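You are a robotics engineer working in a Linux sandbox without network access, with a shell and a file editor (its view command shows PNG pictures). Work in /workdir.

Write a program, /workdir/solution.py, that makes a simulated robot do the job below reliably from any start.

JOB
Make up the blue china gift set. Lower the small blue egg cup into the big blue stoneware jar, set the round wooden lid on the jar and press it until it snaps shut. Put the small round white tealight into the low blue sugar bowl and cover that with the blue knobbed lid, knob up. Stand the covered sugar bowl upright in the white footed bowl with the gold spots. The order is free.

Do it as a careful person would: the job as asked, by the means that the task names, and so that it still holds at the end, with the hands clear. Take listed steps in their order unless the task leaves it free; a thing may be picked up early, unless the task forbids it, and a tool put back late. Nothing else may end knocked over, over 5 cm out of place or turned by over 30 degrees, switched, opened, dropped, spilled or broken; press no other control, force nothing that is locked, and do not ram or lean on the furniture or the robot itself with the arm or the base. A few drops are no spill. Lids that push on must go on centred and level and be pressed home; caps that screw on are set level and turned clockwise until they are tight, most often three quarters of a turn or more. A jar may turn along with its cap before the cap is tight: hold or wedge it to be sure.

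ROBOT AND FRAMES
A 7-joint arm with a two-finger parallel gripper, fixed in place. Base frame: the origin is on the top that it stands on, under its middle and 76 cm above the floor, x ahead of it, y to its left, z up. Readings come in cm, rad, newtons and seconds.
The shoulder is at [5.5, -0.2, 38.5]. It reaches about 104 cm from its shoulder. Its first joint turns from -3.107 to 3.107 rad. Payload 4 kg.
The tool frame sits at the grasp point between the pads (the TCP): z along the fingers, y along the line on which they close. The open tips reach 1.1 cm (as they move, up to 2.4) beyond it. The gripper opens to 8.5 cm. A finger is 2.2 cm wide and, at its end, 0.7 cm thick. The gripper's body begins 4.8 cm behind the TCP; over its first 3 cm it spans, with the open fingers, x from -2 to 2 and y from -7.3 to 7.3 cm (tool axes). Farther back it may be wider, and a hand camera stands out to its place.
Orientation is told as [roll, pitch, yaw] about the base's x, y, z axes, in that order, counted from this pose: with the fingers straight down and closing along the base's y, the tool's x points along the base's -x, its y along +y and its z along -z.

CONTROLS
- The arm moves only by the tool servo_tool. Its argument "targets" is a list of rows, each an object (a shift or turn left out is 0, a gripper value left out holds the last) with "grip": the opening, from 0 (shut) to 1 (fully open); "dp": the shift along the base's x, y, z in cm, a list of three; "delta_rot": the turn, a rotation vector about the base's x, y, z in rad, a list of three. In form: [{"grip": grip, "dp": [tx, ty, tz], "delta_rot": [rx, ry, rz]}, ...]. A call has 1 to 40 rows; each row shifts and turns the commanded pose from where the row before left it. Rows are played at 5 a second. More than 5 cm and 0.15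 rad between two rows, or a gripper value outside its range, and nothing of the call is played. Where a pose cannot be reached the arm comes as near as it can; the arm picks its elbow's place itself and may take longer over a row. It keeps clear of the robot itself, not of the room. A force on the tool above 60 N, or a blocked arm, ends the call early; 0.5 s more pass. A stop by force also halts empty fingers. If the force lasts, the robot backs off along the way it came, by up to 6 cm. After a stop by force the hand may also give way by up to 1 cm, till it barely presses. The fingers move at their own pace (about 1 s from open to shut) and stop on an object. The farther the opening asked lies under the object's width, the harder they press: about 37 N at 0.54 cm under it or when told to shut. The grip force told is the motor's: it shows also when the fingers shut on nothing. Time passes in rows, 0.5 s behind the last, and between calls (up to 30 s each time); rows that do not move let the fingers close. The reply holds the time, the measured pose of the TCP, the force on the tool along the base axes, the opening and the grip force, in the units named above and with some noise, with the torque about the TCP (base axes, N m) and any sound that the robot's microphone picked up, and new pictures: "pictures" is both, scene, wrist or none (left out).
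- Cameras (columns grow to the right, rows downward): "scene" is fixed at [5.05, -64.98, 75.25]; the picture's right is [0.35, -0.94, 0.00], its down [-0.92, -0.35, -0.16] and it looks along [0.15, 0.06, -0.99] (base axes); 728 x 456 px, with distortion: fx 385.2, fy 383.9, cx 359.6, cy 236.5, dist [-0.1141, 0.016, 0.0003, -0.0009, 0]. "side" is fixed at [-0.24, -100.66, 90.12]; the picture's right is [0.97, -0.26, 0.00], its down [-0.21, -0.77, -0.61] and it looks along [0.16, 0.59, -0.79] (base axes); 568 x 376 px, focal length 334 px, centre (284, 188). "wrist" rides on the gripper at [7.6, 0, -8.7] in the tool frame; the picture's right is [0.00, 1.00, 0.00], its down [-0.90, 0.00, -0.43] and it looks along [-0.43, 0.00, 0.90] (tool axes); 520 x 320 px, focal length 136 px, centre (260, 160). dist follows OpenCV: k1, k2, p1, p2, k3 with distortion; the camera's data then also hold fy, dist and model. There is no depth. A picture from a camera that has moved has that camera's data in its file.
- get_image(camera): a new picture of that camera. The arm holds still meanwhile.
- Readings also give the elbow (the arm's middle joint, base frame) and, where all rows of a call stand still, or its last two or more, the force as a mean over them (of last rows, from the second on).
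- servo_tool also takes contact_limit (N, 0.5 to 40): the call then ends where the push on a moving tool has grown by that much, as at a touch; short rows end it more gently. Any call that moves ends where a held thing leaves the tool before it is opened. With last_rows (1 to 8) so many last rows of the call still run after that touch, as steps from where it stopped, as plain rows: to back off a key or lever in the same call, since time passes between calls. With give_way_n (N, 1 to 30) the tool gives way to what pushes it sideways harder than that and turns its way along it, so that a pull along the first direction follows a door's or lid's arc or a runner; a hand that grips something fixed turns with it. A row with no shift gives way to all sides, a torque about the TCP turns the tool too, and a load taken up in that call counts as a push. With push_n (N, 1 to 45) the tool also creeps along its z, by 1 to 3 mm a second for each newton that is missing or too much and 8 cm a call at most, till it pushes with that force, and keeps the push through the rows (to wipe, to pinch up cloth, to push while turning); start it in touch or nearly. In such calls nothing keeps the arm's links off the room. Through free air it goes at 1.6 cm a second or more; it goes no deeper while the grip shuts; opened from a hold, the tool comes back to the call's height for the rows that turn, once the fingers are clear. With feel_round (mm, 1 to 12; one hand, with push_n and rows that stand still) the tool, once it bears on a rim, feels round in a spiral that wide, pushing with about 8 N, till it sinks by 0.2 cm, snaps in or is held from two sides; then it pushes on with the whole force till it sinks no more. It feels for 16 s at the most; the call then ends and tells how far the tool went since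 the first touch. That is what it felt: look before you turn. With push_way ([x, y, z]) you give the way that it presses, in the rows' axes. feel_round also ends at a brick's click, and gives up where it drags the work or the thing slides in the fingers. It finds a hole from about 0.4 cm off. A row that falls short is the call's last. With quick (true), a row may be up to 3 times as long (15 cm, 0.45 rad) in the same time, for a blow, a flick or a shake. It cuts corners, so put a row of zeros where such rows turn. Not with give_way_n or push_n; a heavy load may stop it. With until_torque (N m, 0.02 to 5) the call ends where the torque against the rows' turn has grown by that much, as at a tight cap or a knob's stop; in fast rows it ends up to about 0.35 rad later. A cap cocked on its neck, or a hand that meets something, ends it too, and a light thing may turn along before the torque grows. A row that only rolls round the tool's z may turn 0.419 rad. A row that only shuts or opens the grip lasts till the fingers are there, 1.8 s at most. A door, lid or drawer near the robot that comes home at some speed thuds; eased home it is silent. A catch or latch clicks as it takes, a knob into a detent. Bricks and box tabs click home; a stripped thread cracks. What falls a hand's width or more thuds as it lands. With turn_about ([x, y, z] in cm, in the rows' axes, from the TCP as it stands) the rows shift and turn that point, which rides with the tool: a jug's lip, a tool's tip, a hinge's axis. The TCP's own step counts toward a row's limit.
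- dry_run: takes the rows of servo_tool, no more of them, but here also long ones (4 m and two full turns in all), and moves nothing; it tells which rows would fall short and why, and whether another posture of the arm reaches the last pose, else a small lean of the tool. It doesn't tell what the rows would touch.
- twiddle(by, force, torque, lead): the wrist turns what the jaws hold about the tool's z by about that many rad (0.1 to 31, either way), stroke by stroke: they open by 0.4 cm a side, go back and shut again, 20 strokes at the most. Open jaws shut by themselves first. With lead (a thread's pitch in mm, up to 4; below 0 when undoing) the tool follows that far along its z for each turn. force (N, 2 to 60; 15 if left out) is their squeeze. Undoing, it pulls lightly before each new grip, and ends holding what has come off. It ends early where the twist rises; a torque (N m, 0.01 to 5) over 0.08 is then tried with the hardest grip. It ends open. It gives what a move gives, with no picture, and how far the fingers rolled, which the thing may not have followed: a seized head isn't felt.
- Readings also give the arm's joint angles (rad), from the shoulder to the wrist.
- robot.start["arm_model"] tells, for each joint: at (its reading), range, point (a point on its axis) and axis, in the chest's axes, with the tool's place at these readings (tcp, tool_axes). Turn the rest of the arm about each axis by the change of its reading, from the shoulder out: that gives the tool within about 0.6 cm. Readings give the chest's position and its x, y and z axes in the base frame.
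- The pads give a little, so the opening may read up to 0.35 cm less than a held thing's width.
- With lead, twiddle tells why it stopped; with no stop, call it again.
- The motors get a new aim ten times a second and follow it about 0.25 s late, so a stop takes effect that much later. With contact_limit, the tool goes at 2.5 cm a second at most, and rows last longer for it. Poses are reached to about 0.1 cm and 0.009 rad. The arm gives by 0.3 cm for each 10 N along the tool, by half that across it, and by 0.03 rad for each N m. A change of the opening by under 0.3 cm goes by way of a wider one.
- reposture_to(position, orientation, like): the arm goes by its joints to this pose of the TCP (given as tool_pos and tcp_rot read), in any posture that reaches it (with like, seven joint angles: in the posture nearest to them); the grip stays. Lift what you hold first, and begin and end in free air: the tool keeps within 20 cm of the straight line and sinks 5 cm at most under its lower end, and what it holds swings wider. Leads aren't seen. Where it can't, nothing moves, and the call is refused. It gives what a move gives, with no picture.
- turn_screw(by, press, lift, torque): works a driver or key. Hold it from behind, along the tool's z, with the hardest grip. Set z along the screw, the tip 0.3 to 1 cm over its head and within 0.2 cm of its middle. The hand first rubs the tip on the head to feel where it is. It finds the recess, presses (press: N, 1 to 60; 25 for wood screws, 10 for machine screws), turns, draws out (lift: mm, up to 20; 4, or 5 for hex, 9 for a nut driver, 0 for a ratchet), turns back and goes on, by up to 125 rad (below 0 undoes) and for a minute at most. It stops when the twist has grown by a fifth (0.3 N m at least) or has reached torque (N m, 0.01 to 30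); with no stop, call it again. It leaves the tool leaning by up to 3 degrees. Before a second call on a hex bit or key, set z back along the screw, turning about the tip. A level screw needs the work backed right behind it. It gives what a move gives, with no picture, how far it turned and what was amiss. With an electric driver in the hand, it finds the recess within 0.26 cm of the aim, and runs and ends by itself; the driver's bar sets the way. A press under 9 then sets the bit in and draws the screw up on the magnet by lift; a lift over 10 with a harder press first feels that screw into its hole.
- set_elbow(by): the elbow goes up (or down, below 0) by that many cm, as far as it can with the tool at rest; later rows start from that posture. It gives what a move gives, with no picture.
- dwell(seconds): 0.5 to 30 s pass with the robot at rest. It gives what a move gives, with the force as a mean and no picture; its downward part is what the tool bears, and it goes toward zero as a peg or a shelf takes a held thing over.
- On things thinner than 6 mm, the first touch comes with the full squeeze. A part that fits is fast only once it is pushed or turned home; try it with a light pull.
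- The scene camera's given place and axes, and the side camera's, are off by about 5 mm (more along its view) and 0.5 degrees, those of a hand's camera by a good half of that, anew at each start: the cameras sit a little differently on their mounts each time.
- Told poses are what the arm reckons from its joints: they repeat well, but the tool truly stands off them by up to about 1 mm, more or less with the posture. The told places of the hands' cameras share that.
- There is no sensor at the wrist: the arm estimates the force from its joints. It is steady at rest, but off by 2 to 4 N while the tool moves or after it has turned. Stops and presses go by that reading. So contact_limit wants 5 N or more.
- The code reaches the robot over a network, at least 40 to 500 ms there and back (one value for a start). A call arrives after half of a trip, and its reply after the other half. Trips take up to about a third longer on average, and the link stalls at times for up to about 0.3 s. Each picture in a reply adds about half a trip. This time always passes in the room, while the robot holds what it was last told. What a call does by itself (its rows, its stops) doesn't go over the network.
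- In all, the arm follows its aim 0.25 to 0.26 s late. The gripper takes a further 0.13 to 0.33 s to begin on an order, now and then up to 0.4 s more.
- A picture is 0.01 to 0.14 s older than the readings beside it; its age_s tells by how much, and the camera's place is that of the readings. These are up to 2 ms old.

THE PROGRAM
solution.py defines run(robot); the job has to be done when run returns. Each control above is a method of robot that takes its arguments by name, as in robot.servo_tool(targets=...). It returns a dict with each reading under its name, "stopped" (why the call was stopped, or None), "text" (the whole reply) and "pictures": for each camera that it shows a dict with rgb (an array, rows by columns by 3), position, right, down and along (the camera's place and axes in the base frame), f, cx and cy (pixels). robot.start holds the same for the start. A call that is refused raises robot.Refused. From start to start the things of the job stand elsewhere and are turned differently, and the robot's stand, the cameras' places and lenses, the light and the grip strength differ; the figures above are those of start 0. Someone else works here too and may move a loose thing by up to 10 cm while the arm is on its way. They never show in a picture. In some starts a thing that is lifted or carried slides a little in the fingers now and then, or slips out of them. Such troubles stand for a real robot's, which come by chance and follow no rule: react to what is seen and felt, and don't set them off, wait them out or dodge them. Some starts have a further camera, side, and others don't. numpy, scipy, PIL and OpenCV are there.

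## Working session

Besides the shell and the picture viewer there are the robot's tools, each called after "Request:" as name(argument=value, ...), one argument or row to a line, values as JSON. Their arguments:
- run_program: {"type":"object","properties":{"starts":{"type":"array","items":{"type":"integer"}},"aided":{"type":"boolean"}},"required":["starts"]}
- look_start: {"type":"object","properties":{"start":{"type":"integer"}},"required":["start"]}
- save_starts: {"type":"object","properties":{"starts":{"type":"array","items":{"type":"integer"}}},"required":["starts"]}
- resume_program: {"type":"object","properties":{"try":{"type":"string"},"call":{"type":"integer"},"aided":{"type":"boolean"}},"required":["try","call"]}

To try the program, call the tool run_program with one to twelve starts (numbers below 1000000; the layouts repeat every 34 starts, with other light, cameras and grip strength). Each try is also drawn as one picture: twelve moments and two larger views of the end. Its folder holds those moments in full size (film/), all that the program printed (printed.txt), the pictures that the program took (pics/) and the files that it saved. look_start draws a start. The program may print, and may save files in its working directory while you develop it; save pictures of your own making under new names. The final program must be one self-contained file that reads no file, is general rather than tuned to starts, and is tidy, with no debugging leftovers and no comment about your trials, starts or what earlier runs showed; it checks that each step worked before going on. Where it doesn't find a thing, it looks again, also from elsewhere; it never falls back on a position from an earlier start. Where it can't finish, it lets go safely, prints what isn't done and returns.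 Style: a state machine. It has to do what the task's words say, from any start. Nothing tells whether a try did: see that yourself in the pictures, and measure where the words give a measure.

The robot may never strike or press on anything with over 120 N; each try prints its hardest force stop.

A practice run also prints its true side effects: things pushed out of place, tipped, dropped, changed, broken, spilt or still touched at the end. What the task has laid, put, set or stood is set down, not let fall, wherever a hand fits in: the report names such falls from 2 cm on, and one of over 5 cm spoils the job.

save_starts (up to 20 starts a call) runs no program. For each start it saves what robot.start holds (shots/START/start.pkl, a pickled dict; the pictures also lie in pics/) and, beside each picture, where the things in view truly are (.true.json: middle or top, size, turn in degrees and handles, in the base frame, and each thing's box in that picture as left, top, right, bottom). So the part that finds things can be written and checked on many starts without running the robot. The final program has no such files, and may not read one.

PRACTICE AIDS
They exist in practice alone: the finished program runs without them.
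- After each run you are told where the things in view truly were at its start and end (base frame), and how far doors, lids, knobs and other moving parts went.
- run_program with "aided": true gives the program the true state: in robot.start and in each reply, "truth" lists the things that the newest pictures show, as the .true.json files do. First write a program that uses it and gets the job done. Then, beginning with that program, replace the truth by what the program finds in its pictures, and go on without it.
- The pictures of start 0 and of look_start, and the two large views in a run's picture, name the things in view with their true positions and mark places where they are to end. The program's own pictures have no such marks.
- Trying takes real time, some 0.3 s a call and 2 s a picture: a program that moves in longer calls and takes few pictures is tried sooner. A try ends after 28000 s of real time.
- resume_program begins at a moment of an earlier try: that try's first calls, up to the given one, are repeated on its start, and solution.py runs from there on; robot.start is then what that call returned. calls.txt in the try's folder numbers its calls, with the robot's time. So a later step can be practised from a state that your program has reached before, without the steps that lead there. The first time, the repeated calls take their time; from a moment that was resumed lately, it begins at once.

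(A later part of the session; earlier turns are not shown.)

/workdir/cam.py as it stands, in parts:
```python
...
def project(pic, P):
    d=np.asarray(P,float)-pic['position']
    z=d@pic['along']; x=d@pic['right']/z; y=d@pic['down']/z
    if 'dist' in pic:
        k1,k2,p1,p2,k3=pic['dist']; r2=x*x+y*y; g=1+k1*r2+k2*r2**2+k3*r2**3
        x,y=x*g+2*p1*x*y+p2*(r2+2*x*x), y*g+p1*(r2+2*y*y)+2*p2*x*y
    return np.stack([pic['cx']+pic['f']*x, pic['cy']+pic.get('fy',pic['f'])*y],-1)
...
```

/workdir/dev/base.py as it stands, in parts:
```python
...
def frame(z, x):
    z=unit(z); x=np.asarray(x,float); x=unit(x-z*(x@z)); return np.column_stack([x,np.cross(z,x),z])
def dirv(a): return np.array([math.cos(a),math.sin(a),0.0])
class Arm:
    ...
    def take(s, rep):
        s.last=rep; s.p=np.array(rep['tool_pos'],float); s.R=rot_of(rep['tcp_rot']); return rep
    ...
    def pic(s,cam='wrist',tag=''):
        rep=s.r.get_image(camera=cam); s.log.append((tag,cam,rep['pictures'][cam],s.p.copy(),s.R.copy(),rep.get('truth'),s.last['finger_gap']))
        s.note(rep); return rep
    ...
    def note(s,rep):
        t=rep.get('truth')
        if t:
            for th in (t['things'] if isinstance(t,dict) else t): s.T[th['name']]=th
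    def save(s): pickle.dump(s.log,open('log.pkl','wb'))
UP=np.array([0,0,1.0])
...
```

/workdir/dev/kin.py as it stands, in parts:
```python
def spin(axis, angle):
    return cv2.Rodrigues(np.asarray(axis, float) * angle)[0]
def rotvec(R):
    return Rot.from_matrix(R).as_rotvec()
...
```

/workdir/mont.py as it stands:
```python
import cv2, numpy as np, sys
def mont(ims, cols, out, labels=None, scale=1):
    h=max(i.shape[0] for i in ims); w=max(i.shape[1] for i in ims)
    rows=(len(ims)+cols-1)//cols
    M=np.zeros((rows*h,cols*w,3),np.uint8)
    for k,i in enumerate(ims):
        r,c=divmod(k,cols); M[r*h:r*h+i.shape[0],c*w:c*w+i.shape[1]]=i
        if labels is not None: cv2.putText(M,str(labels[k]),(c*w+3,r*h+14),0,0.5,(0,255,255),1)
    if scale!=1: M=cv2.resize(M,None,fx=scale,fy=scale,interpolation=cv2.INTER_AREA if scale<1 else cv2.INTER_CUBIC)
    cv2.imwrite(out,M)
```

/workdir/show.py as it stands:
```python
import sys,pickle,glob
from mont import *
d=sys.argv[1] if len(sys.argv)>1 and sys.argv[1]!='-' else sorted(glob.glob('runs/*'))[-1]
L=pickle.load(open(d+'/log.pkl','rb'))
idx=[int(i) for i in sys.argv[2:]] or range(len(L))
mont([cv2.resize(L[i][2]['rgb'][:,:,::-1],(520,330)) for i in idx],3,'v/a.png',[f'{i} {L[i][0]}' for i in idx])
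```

View /workdir/v/a.png

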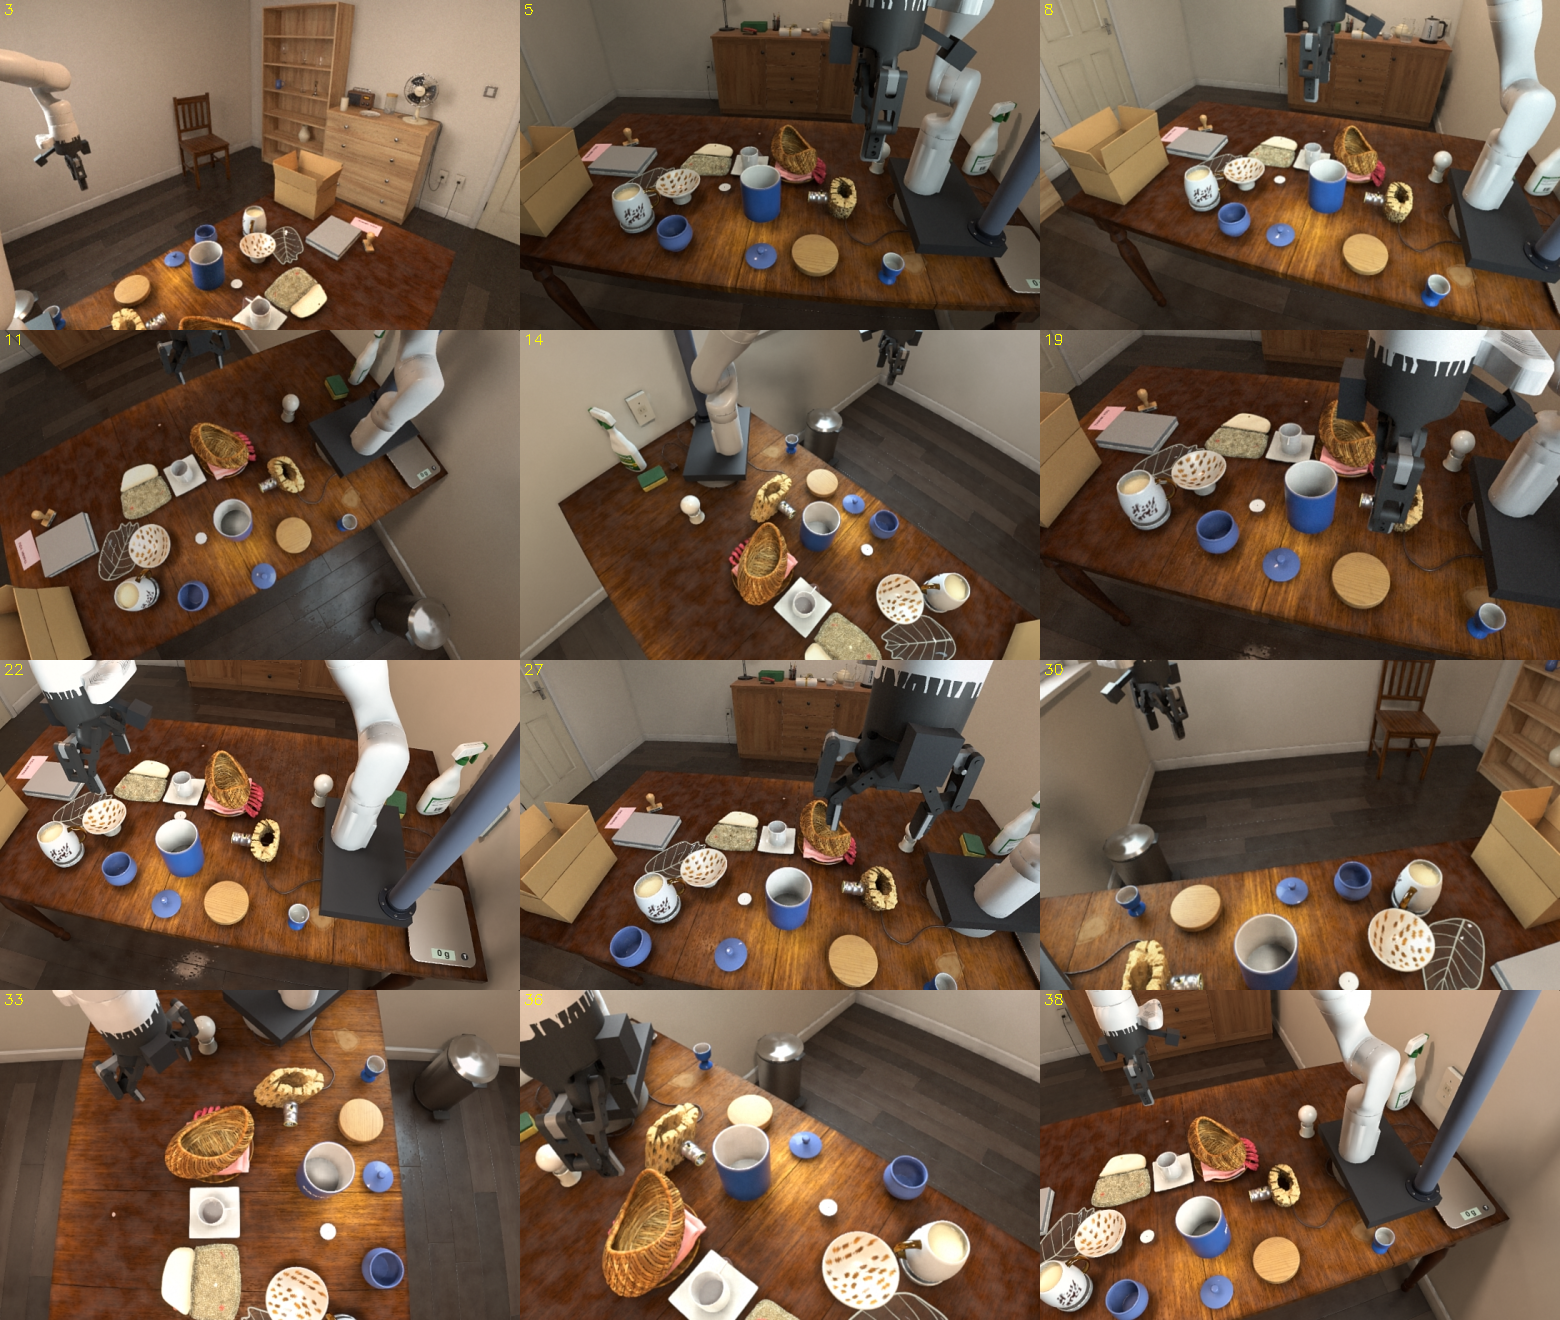

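```bash
cd /workdir && cat > dev/e7.py <<'E'
import builtins
LOG=[]
def print(*x): LOG.append(' '.join(str(i) for i in x))
SH=np.array([6,0,38.5])
def az(p): return math.atan2(p[1],p[0]-6)
def rad(p): return math.hypot(p[1],p[0]-6)
def pose(a_,r,z,tw,lean):
    return np.array([6,0,z])+r*dirv(a_), spin(np.cross(dirv(a_),UP),lean)@frame(-UP,dirv(a_+tw))
NAMES=['blue egg cup','stoneware jar','lid','tealight','sugar bowl','sugar bowl lid','footed bowl']
def run(robot):
    a=Arm(robot); a.note(robot.start)
    q=a.last['joint angles'][6]
    st=[np.array([az(a.p),rad(a.p),a.p[2],q+(math.pi-az(a.p)-q+math.pi)%(2*math.pi)-math.pi,0])]
    def go(s,grip=None):
        s=np.array(s,float); d=s-st[0]
        n=int(max(np.linalg.norm([d[0]*max(s[1],st[0][1]),d[1],d[2]])/4,(abs(d[0]+d[3])+abs(d[4]))/0.13))+1
        rows=[]
        for i in range(1,n+1):
            p,R=pose(*(st[0]+d*i/n)); rows.append({'dp':(p-a.cp).tolist(),'delta_rot':rotvec(R@a.cR.T).tolist()}); a.cp,a.cR=p,R
        if grip is not None: rows[0]['grip']=grip
        for i in range(0,n,40): r=a.take(robot.servo_tool(targets=rows[i:i+40]))
        st[0]=s
        print(np.round(s,2),(a.p-a.cp).round(2),r['joint angles'],r['stopped'])
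    try:
        for c in robot.start['pictures']: a.log.append(('start',c,robot.start['pictures'][c],a.p.copy(),a.R.copy(),robot.start['truth'],a.last['finger_gap']))
        P=sorted([(az(a.T[n]['centre']),rad(a.T[n]['centre'])) for n in NAMES if n in a.T])
        for i,(z,r) in enumerate(P):
            go([z,np.clip(r,35,64),22,[1.9,0,-1.9,0][i%4],0],grip=0); a.pic(tag='survey')
        a.pic('scene','survey')
        for i,n in enumerate(NAMES):
            c=a.T[n]['centre']; r=max(rad(c),33); lean=math.asin(max(0,(r-69)/31))
            for tw,back in ((0.0,5),(-1.6 if n=='blue egg cup' else 1.6,0)):
                s=[az(c),max(r-back,33),20,tw,lean]; go(s,grip=[0.24,0.5,0.5,0.61,0.33,0.4,1][i])
                s2=list(s); s2[2]=max(a.T[n]['foot_top_z'][1]+6,13 if back else 9)
                if back: s2[2]=max(s2[2],16 if n=='tealight' else 0)
                go(s2); a.pic(tag='near '+n); go(s)
    finally: a.save(); open('log.txt','w').write('\n'.join(LOG))
E
cat dev/base.py dev/kin.py dev/e7.py > solution.py
python - <<'E'
import json,glob
S={}
for f in glob.glob('shots/*/pics/*.true.json'):
    for t in json.load(open(f))['things']: S.setdefault(t['name'],set()).add(tuple(t['size']))
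print(S)
E
```

```text
Traceback (most recent call last):
  File "<stdin>", line 4, in <module>
KeyError: 'size'
```

Request:
run_program(
  starts=[3,5,14,22,27,30],
  aided=true,
)

```text
start 3: the program ran to its end; ended at 113 s after 71 calls; force stops 0; side effects: none; picture: runs/012_start3/film.png
truly, at the start (base frame, cm): blue egg cup middle [11.9, 24.7, 3.1], turned -135.0 degrees; stoneware jar middle [57.3, 7.6, 6.1], turned 178.0 degrees; tealight middle [61.6, -2.0, 0.9], turned -176.0 degrees; sugar bowl middle [67.4, 22.4, 3.3], turned -144.0 degrees; sugar bowl lid middle [53.2, 23.4, 1.8], turned -130.0 degrees; footed bowl middle [76.3, 2.3, 3.4], turned -180.0 degrees; lid middle [35.0, 20.0, 1.4], turned 180.0 degrees
truly, at the end (base frame, cm): blue egg cup middle [11.9, 24.7, 3.1], turned -135.0 degrees; stoneware jar middle [57.3, 7.6, 6.1], turned 178.0 degrees; tealight middle [61.6, -2.0, 0.9], turned -176.0 degrees; sugar bowl middle [67.4, 22.4, 3.3], turned -144.0 degrees; sugar bowl lid middle [53.2, 23.4, 1.8], turned -130.0 degrees; footed bowl middle [76.3, 2.3, 3.4], turned -180.0 degrees; coffee mug middle [84.6, 13.1, 5.9], turned -180.0 degrees; smoked glass leaf dish middle [87.8, -2.4, 1.2], turned 180.0 degrees; china coaster middle [85.6, 13.2, 0.6], turned 180.0 degrees; beaded purse middle [73.9, -15.5, 0.7], turned 177.0 degrees; plastic wrap middle [57.9, -16.3, 3.8]; espresso cup middle [57.9, -15.1, 3.7], turned -180.0 degrees; square saucer middle [57.8, -16.3, 0.7], turned -178.0 degrees; purse flap middle [73.1, -24.1, 1.0], turned to 165.0 degrees (shut 0.0, open 165.0); right long flap middle [109.4, 11.5, 17.1], turned to 104.0 degrees (shut 0.0, open 150.0); grey foam packing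 pad middle [105.5, -13.5, 2.3]
truly, parts that move: purse flap turns from 0 (shut) to 165 (open) degrees: 165 at the start, 165 to 165 on the way, 165 at the end; lamp switch slides from 0 (shut) to 7 (open) mm: 0 at the start, 0 to 0 on the way, 0 at the end; right long flap turns from 0 (shut) to 150 (open) degrees: 104 at the start, 104 to 104 on the way, 104 at the end; parcel scale tare button slides from 0 (shut) to 2 (open) mm: -0 at the start, -0 to -0 on the way, -0 at the end; centre contact slides from 0 (shut) to 2 (open) mm: -0 at the start, -0 to -0 on the way, -0 at the end

start 5: the program ran to its end; ended at 110 s after 71 calls; force stops 0; side effects: none; picture: runs/012_start5/film.png
truly, at the start (base frame, cm): blue egg cup middle [17.5, 23.8, 3.1], turned 148.0 degrees; stoneware jar middle [50.7, 4.0, 6.1], turned 56.0 degrees; tealight middle [63.6, -2.9, 0.9], turned 45.0 degrees; sugar bowl middle [70.9, 19.3, 3.3], turned -12.0 degrees; sugar bowl lid middle [48.2, 21.1, 1.8], turned -167.0 degrees; footed bowl middle [76.3, 2.3, 3.4], turned -180.0 degrees; lid middle [35.0, 20.0, 1.4], turned 180.0 degrees
truly, at the end (base frame, cm): blue egg cup middle [17.5, 23.8, 3.1], turned 148.0 degrees; stoneware jar middle [50.7, 4.0, 6.1], turned 56.0 degrees; tealight middle [63.6, -2.9, 0.9], turned 45.0 degrees; sugar bowl middle [70.9, 19.3, 3.3], turned -12.0 degrees; sugar bowl lid middle [48.2, 21.1, 1.8], turned -167.0 degrees; footed bowl middle [76.3, 2.3, 3.4], turned -180.0 degrees; coffee mug middle [84.6, 13.1, 5.9], turned -180.0 degrees; smoked glass leaf dish middle [87.8, -2.4, 1.2], turned 180.0 degrees; china coaster middle [85.6, 13.2, 0.6], turned 180.0 degrees; beaded purse middle [73.9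, -15.5, 0.7], turned 177.0 degrees; plastic wrap middle [57.9, -16.3, 3.8]; espresso cup middle [57.9, -15.1, 3.7], turned -180.0 degrees; square saucer middle [57.8, -16.3, 0.7], turned -178.0 degrees; purse flap middle [73.1, -24.1, 1.0], turned to 165.0 degrees (shut 0.0, open 165.0); right long flap middle [109.4, 11.5, 17.1], turned to 104.0 degrees (shut 0.0, open 150.0); grey foam packing pad middle [105.5, -13.5, 2.3]
truly, parts that move: purse flap turns from 0 (shut) to 165 (open) degrees: 165 at the start, 165 to 165 on the way, 165 at the end; lamp switch slides from 0 (shut) to 7 (open) mm: 0 at the start, 0 to 0 on the way, 0 at the end; right long flap turns from 0 (shut) to 150 (open) degrees: 104 at the start, 104 to 104 on the way, 104 at the end

start 14: the program ran to its end; ended at 99 s after 71 calls; force stops 0; side effects: none; picture: runs/012_start14/film.png
truly, at the start (base frame, cm): blue egg cup middle [28.6, 7.1, 3.1], turned 78.0 degrees; stoneware jar middle [35.1, -30.5, 6.1], turned 131.0 degrees; tealight middle [50.6, -36.2, 0.9], turned -29.0 degrees; sugar bowl middle [56.9, -28.9, 3.3], turned -151.0 degrees; sugar bowl lid middle [49.4, -19.1, 1.8], turned -71.0 degrees; footed bowl middle [55.5, -52.3, 3.4], turned 135.0 degrees; lid middle [38.9, -10.6, 1.4], turned 135.0 degrees
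truly, at the end (base frame, cm): blue egg cup middle [28.6, 7.1, 3.1], turned 78.0 degrees; stoneware jar middle [35.1, -30.5, 6.1], turned 131.0 degrees; tealight middle [50.6, -36.2, 0.9], turned -29.0 degrees; sugar bowl middle [56.9, -28.9, 3.3], turned -151.0 degrees; sugar bowl lid middle [49.4, -19.1, 1.8], turned -71.0 degrees; footed bowl middle [55.5, -52.3, 3.4], turned 135.0 degrees; coffee mug middle [69.0, -50.6, 5.9], turned 135.0 degrees; smoked glass leaf dish middle [60.4, -63.8, 1.2], turned 135.0 degrees; china coaster middle [69.9, -51.2, 0.6], turned 135.0 degrees; beaded purse middle [41.3, -63.2, 0.7], turned 132.0 degrees; plastic wrap middle [29.4, -52.4, 3.8]; espresso cup middle [30.3, -51.7, 3.7], turned 135.0 degrees; square saucer middle [29.4, -52.4, 0.7], turned 137.0 degrees; purse flap middle [34.7, -68.7, 1.0], turned to 165.0 degrees (shut 0.0, open 165.0); right long flap middle [85.5, -69.2, 17.1], turned to 104.0 degrees (shut 0.0, open 150.0); grey foam packing pad middle [65.1, -84.1, 2.3]
truly, parts that move: purse flap turns from 0 (shut) to 165 (open) degrees: 165 at the start, 165 to 165 on the way, 165 at the end; lamp switch slides from 0 (shut) to 7 (open) mm: 0 at the start, 0 to 0 on the way, 0 at the end; right long flap turns from 0 (shut) to 150 (open) degrees: 104 at the start, 104 to 104 on the way, 104 at the end

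start 22: the program ran to its end; ended at 115 s after 69 calls; force stops 0; side effects: none; picture: runs/012_start22/film.png
truly, at the start (base frame, cm): blue egg cup middle [16.7, 21.6, 3.1], turned 66.0 degrees; stoneware jar middle [49.8, 9.0, 6.1], turned -16.0 degrees; tealight middle [55.7, -5.3, 0.9], turned -152.0 degrees; sugar bowl middle [65.4, 16.9, 3.3], turned -88.0 degrees; sugar bowl lid middle [50.6, 22.8, 1.8], turned 97.0 degrees; footed bowl middle [76.3, 2.3, 3.4], turned -180.0 degrees
truly, at the end (base frame, cm): blue egg cup middle [16.7, 21.6, 3.1], turned 66.0 degrees; stoneware jar middle [49.8, 9.0, 6.1], turned -16.0 degrees; tealight middle [55.7, -5.3, 0.9], turned -152.0 degrees; sugar bowl middle [65.4, 16.9, 3.3], turned -88.0 degrees; sugar bowl lid middle [50.6, 22.8, 1.8], turned 97.0 degrees; footed bowl middle [76.3, 2.3, 3.4], turned -180.0 degrees; coffee mug middle [84.6, 13.1, 5.9], turned -180.0 degrees; smoked glass leaf dish middle [87.8, -2.4, 1.2], turned 180.0 degrees; china coaster middle [85.6, 13.2, 0.6], turned 180.0 degrees; beaded purse middle [73.9, -15.5, 0.7], turned 177.0 degrees; plastic wrap middle [57.9, -16.3, 3.8]; espresso cup middle [57.9, -15.1, 3.7], turned -180.0 degrees; square saucer middle [57.8, -16.3, 0.7], turned -178.0 degrees; purse flap middle [73.1, -24.1, 1.0], turned to 165.0 degrees (shut 0.0, open 165.0); right long flap middle [109.4, 11.5, 17.1], turned to 104.0 degrees (shut 0.0, open 150.0); grey foam packing pad middle [105.5, -13.5, 2.3]
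truly, parts that move: lamp switch slides from 0 (shut) to 7 (open) mm: 0 at the start, 0 to 0 on the way, 0 at the end; purse flap turns from 0 (shut) to 165 (open) degrees: 165 at the start, 165 to 165 on the way, 165 at the end; centre contact slides from 0 (shut) to 2 (open) mm: -0 at the start, -0 to -0 on the way, -0 at the end; right long flap turns from 0 (shut) to 150 (open) degrees: 104 at the start, 104 to 104 on the way, 104 at the end

start 27: the program ran to its end; ended at 111 s after 71 calls; force stops 0; side effects: none; picture: runs/012_start27/film.png
truly, at the start (base frame, cm): blue egg cup middle [25.0, -16.2, 3.1], turned -142.0 degrees; stoneware jar middle [8.7, -51.6, 6.1], turned -11.0 degrees; tealight middle [7.7, -63.5, 0.9], turned -26.0 degrees; sugar bowl middle [26.0, -86.7, 3.3], turned -107.0 degrees; sugar bowl lid middle [22.3, -63.5, 1.8], turned -176.0 degrees; footed bowl middle [2.3, -76.2, 3.4], turned 90.0 degrees; lid middle [20.0, -35.0, 1.4], turned 90.0 degrees; driftwood lamp middle [1.1, -30.6, 4.3], turned -2.0 degrees
truly, at the end (base frame, cm): blue egg cup middle [25.0, -16.2, 3.1], turned -142.0 degrees; stoneware jar middle [2.1, -50.6, 6.1], turned -10.0 degrees; tealight middle [7.7, -63.5, 0.9], turned -26.0 degrees; sugar bowl middle [26.0, -86.7, 3.3], turned -107.0 degrees; sugar bowl lid middle [22.3, -63.5, 1.8], turned -176.0 degrees; footed bowl middle [2.3, -76.2, 3.4], turned 90.0 degrees; coffee mug middle [13.1, -84.6, 5.9], turned 90.0 degrees; smoked glass leaf dish middle [-2.4, -87.8, 1.2], turned 90.0 degrees; china coaster middle [13.2, -85.6, 0.6], turned 90.0 degrees; beaded purse middle [-15.5, -73.9, 0.7], turned 87.0 degrees; plastic wrap middle [-16.2, -57.9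, 3.8]; espresso cup middle [-15.1, -58.0, 3.7], turned 90.0 degrees; square saucer middle [-16.3, -57.9, 0.7], turned 92.0 degrees; purse flap middle [-24.0, -73.1, 1.0], turned to 165.0 degrees (shut 0.0, open 165.0); right long flap middle [11.5, -109.4, 17.1], turned to 104.0 degrees (shut 0.0, open 150.0); grey foam packing pad middle [-13.5, -105.5, 2.3]
truly, parts that move: purse flap turns from 0 (shut) to 165 (open) degrees: 165 at the start, 165 to 165 on the way, 165 at the end; lamp switch slides from 0 (shut) to 7 (open) mm: 0 at the start, 0 to 0 on the way, 0 at the end; right long flap turns from 0 (shut) to 150 (open) degrees: 104 at the start, 104 to 104 on the way, 104 at the end; near short flap turns from 0 (shut) to 150 (open) degrees: 104 at the start, 104 to 104 on the way, 104 at the end; far short flap turns from 0 (shut) to 150 (open) degrees: 104 at the start, 104 to 104 on the way, 104 at the end

start 30: the program ran to its end; ended at 106 s after 71 calls; force stops 0; side effects: none; picture: runs/012_start30/film.png
truly, at the start (base frame, cm): blue egg cup middle [30.3, 1.9, 3.1], turned 20.0 degrees; stoneware jar middle [38.2, -32.7, 6.1], turned -179.0 degrees; tealight middle [44.3, -47.2, 0.9], turned 40.0 degrees; sugar bowl middle [64.5, -37.5, 3.3], turned -127.0 degrees; sugar bowl lid middle [55.9, -25.7, 1.8], turned -167.0 degrees; footed bowl middle [55.5, -52.3, 3.4], turned 135.0 degrees; lid middle [38.9, -10.6, 1.4], turned 135.0 degrees
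truly, at the end (base frame, cm): blue egg cup middle [30.3, 1.9, 3.1], turned 20.0 degrees; stoneware jar middle [38.2, -32.7, 6.1], turned -179.0 degrees; tealight middle [44.3, -47.2, 0.9], turned 40.0 degrees; sugar bowl middle [58.5, -41.3, 3.3], turned -126.0 degrees; sugar bowl lid middle [55.9, -25.7, 1.8], turned -167.0 degrees; footed bowl middle [55.5, -52.3, 3.4], turned 135.0 degrees; coffee mug middle [69.0, -50.6, 5.9], turned 135.0 degrees; smoked glass leaf dish middle [60.4, -63.8, 1.2], turned 135.0 degrees; china coaster middle [69.9, -51.2, 0.6], turned 135.0 degrees; beaded purse middle [41.3, -63.2, 0.7], turned 132.0 degrees; plastic wrap middle [29.4, -52.4, 3.8]; espresso cup middle [30.3, -51.7, 3.7], turned 135.0 degrees; square saucer middle [29.4, -52.4, 0.7], turned 137.0 degrees; purse flap middle [34.7, -68.7, 1.0], turned to 165.0 degrees (shut 0.0, open 165.0); right long flap middle [85.5, -69.2, 17.1], turned to 104.0 degrees (shut 0.0, open 150.0); grey foam packing pad middle [65.1, -84.1, 2.3]
truly, parts that move: purse flap turns from 0 (shut) to 165 (open) degrees: 165 at the start, 165 to 165 on the way, 165 at the end; lamp switch slides from 0 (shut) to 7 (open) mm: 0 at the start, 0 to 0 on the way, 0 at the end; right long flap turns from 0 (shut) to 150 (open) degrees: 104 at the start, 104 to 104 on the way, 104 at the end
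```

```bash
cd /workdir && cat runs/012_start27/log.txt | head -30 | cut -c1-150; python - <<'E'
import pickle
for s,n in ((27,'stoneware jar'),(30,'sugar bowl')):
    L=pickle.load(open(f'runs/012_start{s}/log.pkl','rb'))
    print([(l[0],l[3].round().tolist(),[t['centre'][:2] for t in l[5] if t['name']==n]) for l in L][2:12])
E
python show.py runs/012_start30 3 4 5 6 7 8 9 11 12 17 19 20
```

```text
[-1.62 64.   22.    1.9   0.  ] [-0.1   0.05  0.03] [-1.84, 1.019, -0.583, 0.934, 0.506, 1.307, 1.644] None
[-1.54 63.52 22.    0.    0.  ] [-0.04  0.09  0.09] [-1.62, 0.944, -0.185, 0.972, 0.161, 1.237, -0.093] None
[-1.52 51.67 22.   -1.9   0.  ] [-0.06  0.04  0.08] [-1.365, 0.672, 0.26, 1.539, -0.201, 0.949, -1.735] None
[-1.34 64.   22.    0.    0.  ] [-0.02  0.09 -0.03] [-1.435, 0.967, -0.234, 0.935, 0.204, 1.262, -0.11] None
[-1.32 64.   22.    1.9   0.  ] [-0.07  0.    0.02] [-1.56, 1.031, -0.646, 0.937, 0.564, 1.316, 1.616] None
[-1.19 37.7  22.    0.    0.  ] [-0.11  0.02  0.07] [-1.384, 0.438, -0.253, 2.005, 0.164, 0.716, -0.166] None
[-0.71 35.   22.   -1.9   0.  ] [-0.04  0.11  0.08] [-0.653, 0.374, 0.073, 2.098, -0.044, 0.674, -1.857] None
[-0.71 33.   20.    0.    0.  ] [-0.    0.09  0.09] [-1.033, 0.426, -0.419, 2.171, 0.302, 0.597, -0.309] None
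[-0.71 33.   13.    0.    0.  ] [-0.11  0.12  0.11] [-0.908, 0.595, -0.264, 2.234, 0.424, 0.358, -0.421] None
[-0.71 33.   20.    0.    0.  ] [-0.07  0.11  0.22] [-1.049, 0.424, -0.442, 2.175, 0.319, 0.599, -0.33] None
[-0.71 33.   20.   -1.6   0.  ] [-0.08  0.08  0.12] [-0.7, 0.386, 0.014, 2.183, -0.012, 0.572, -1.583] None
[-0.71 33.   12.2  -1.6   0.  ] [-0.    0.04  0.07] [-0.698, 0.597, 0.016, 2.243, -0.035, 0.302, -1.559] None
[-0.71 33.   20.   -1.6   0.  ] [-0.09  0.05  0.17] [-0.71, 0.382, 0.002, 2.185, -0.003, 0.571, -1.59] None
[-1.52 46.67 20.    0.    0.  ] [-0.14  0.05  0.13] [-1.649, 0.623, -0.188, 1.724, 0.15, 0.813, -0.131] None
[-1.52 46.67 18.2   0.    0.  ] [-0.01  0.04  0.09] [-1.637, 0.654, -0.178, 1.738, 0.157, 0.766, -0.14] None
[-1.52 46.67 20.    0.    0.  ] [-0.13  0.09  0.16] [-1.644, 0.621, -0.182, 1.726, 0.147, 0.81, -0.129] None
[-1.52 51.67 20.    1.6   0.  ] [-0.1   0.12  0.17] [-1.874, 0.791, -0.609, 1.534, 0.513, 0.979, 1.196] None
[-1.52 51.67 18.2   1.6   0.  ] [0.01 0.06 0.11] [-1.862, 0.817, -0.59, 1.55, 0.529, 0.937, 1.18] None
[-1.52 51.67 20.    1.6   0.  ] [-0.05  0.18  0.12] [-1.871, 0.787, -0.602, 1.538, 0.508, 0.974, 1.196] None
[-1.19 33.   20.    0.    0.  ] [-0.1   0.17  0.09] [-1.431, 0.407, -0.311, 2.18, 0.234, 0.579, -0.246] None
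[-1.19 33.   13.    0.    0.  ] [-0.05  0.13  0.06] [-1.337, 0.588, -0.192, 2.234, 0.323, 0.347, -0.323] None
[-1.19 33.   20.    0.    0.  ] [-0.06  0.13  0.17] [-1.426, 0.405, -0.302, 2.176, 0.22, 0.586, -0.229] None
[-1.19 37.7  20.    1.6   0.  ] [-0.11  0.07  0.1 ] [-1.716, 0.583, -0.73, 2.019, 0.569, 0.747, 1.045] None
[-1.19 37.7   9.    1.6   0.  ] [-0.14  0.15  0.12] [-1.527, 0.794, -0.466, 2.093, 0.834, 0.445, 0.81] None
[-1.19 37.7  20.    1.6   0.  ] [-0.12  0.07  0.14] [-1.716, 0.581, -0.73, 2.021, 0.571, 0.744, 1.042] None
[-1.54 58.52 20.    0.    0.  ] [-0.12  0.09  0.1 ] [-1.642, 0.848, -0.185, 1.248, 0.155, 1.061, -0.106] None
[-1.54 58.52 16.    0.    0.  ] [-0.14  0.09  0.17] [-1.648, 0.902, -0.192, 1.283, 0.182, 0.976, -0.122] None
[-1.54 58.52 20.    0.    0.  ] [-0.16  0.07  0.05] [-1.649, 0.848, -0.195, 1.251, 0.166, 1.058, -0.11] None
[-1.54 63.52 20.    1.6   0.  ] [-0.15  0.1   0.12] [-1.759, 1.016, -0.541, 0.991, 0.483, 1.243, 1.339] None
[-1.54 63.52  9.    1.6   0.  ] [-0.16  0.11  0.16] [-1.756, 1.159, -0.508, 1.059, 0.546, 1.045, 1.293] None
[('start', [19.0, -42.0, 43.0], [[8.7, -51.6]]), ('survey', [3.0, -64.0, 22.0], [[8.7, -51.6]]), ('survey', [8.0, -63.0, 22.0], [[8.7, -51.6]]), ('survey', [9.0, -52.0, 22.0], [[8.7, -51.6]]), ('survey', [20.0, -62.0, 22.0], [[8.7, -51.6]]), ('survey', [22.0, -62.0, 22.0], [[8.7, -51.6]]), ('survey', [20.0, -35.0, 22.0], [[8.7, -51.6]]), ('survey', [33.0, -23.0, 22.0], [[8.7, -51.6]]), ('survey', [33.0, -23.0, 22.0], [[8.7, -51.6]]), ('near blue egg cup', [31.0, -21.0, 13.0], [[8.7, -51.6]])]
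[('start', [54.0, 5.0, 35.0], [[64.5, -37.5]]), ('survey', [44.0, -47.0, 22.0], [[64.5, -37.5]]), ('survey', [50.0, -46.0, 22.0], [[64.5, -37.5]]), ('survey', [38.0, -33.0, 22.0], [[64.5, -37.5]]), ('survey', [60.0, -34.0, 22.0], [[64.5, -37.5]]), ('survey', [56.0, -26.0, 22.0], [[64.5, -37.5]]), ('survey', [39.0, -11.0, 22.0], [[64.5, -37.5]]), ('survey', [41.0, 3.0, 22.0], [[64.5, -37.5]]), ('survey', [41.0, 3.0, 22.0], [[64.5, -37.5]]), ('near blue egg cup', [39.0, 3.0, 13.0], [[64.5, -37.5]])]
```

View /workdir/v/a.png

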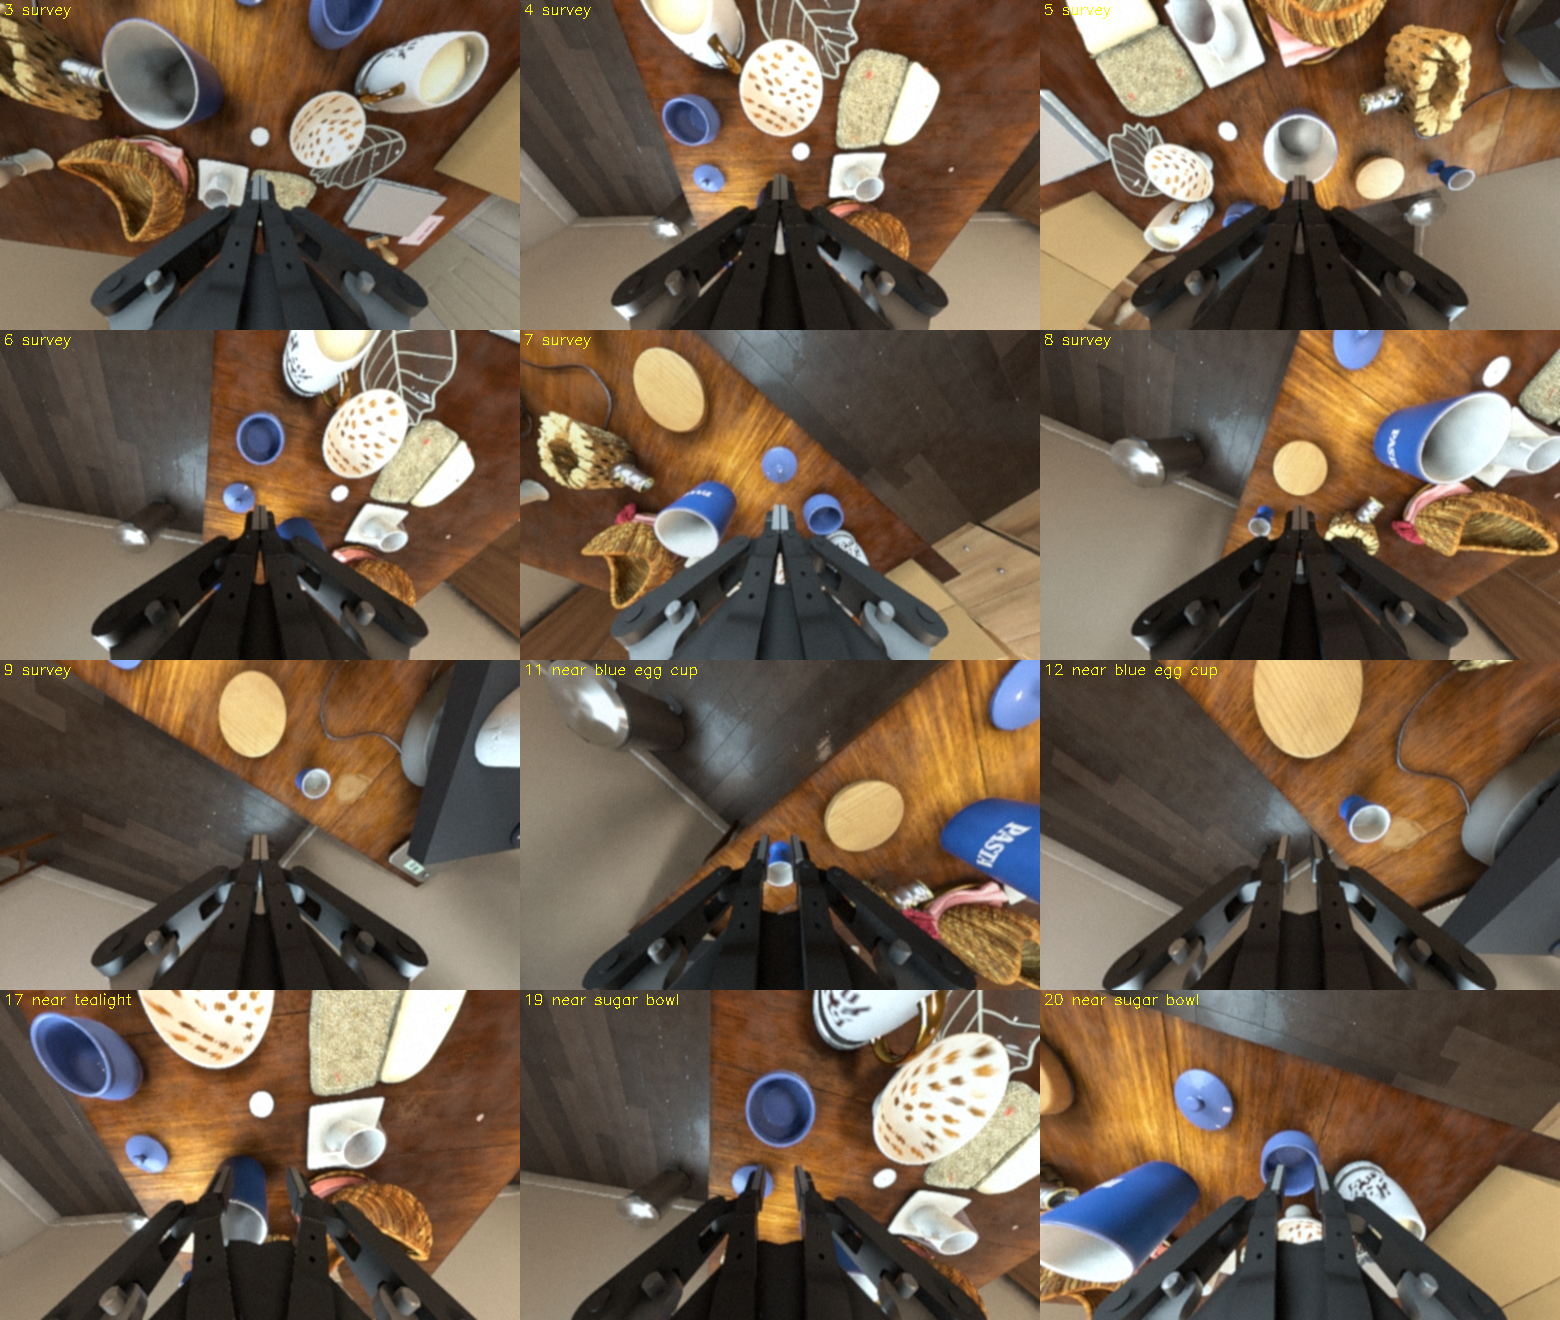

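```bash
mkdir -p /workdir/src && cd /workdir && cat > src/a_head.py <<'E'
"""Makes up the blue china gift set.

The things are found by fitting models of their shapes to the camera pictures.
A state machine (class Job) then picks the next step from what it sees, does
it, and looks whether it worked. Lengths are in cm, angles in rad.
"""
import math
from collections import namedtuple
from enum import Enum, auto

import cv2
import numpy as np
from scipy import ndimage, sparse
from scipy.sparse.csgraph import dijkstra
from scipy.spatial.transform import Rotation

# ---------------------------------------------------------------- geometry

UP = np.array([0.0, 0.0, 1.0])
FLAT = np.array([1.0, 1.0, 0.0])
TOOL_DOWN = np.diag([-1.0, 1.0, -1.0])

Pose = namedtuple("Pose", "at axis")  # of a round thing: middle of its foot, and its own up


def norm(v):
    return np.linalg.norm(v, axis=-1)


def unit(v):
    return v / np.maximum(norm(v), 1e-9)[..., None]


def ramp(x, zero, one):
    return np.clip((x - zero) / (one - zero), 0, 1)


def wrap(angle):
    return (angle + math.pi) % math.tau - math.pi


def bearing(v):
    return math.atan2(v[1], v[0])


def toward(angle):
    return np.stack([np.cos(angle), np.sin(angle), np.zeros_like(angle)], -1)


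def compass(count):
    return toward(np.arange(count) * math.tau / count)


def between(a, b):
    return math.atan2(norm(np.cross(a, b)), a @ b)


def turn(vector):
    return cv2.Rodrigues(np.asarray(vector, float))[0]


def rotvec(R):
    return Rotation.from_matrix(R).as_rotvec()


def align(a, b):
    """The least turn that takes direction a to direction b."""
    axis = np.cross(a, b)
    if norm(axis) < 1e-6:
        axis = np.cross(a, np.eye(3)[np.argmin(np.abs(a))])
    return turn(unit(axis) * between(a, b))


def frame(z, x):
    """Tool axes with the given z, and x as near to the given one as can be."""
    z = unit(z)
    x = unit(x - z * (x @ z))
    return np.column_stack([x, np.cross(z, x), z])


def tip_reach(gap):
    """How far the fingertips stand beyond the TCP at this opening."""
    return math.sqrt(5.75 ** 2 - (gap / 2 - 0.565) ** 2) - 3.3

E
cat > p.py <<'E'
exec(open('src/a_head.py').read())
import pickle,glob
from cam import project
from mont import mont
def parts(gap):
    t,g=tip_reach(gap),gap/2
    P=[[(1.1,g,t),(1.1,g+.75,t),(.8,g+1.4,t-1.2),(1.1,g,t-3.75),(1.1,g+1.4,t-3.75)],
       [(1.9,g-.1,t-3.9),(1.4,g+3,t-4.4),(1.4,6.9,t-8.6-g*.15),(1.4,6.9,t-11),(1.9,.5,-6.5),(1.9,0,-10)],
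       [(2,0,-4.8),(2,1.5,-4.8),(3.8,0,-9),(3,3,-9)]]
    return [np.array([(a*x,s*y,z) for x,y,z in p for a in(-1,1)]) for p in P for s in(-1,1)]
L=pickle.load(open('runs/012_start5/log.pkl','rb'))
ims=[]
for i in (4,12,19,17,23,24):
    tag,c,pic,p,R,T,gap=L[i]; im=(255*(pic['rgb'][:,:,::-1]/255)**.6).astype(np.uint8).copy()
    for P in parts(gap):
        cv2.polylines(im,[cv2.convexHull(project(pic,p+P@R.T).astype(np.int32))],True,(0,255,0))
    ims.append(im)
mont(ims,3,'v/a.png')
E
python p.py
```

```text
(no output)
```

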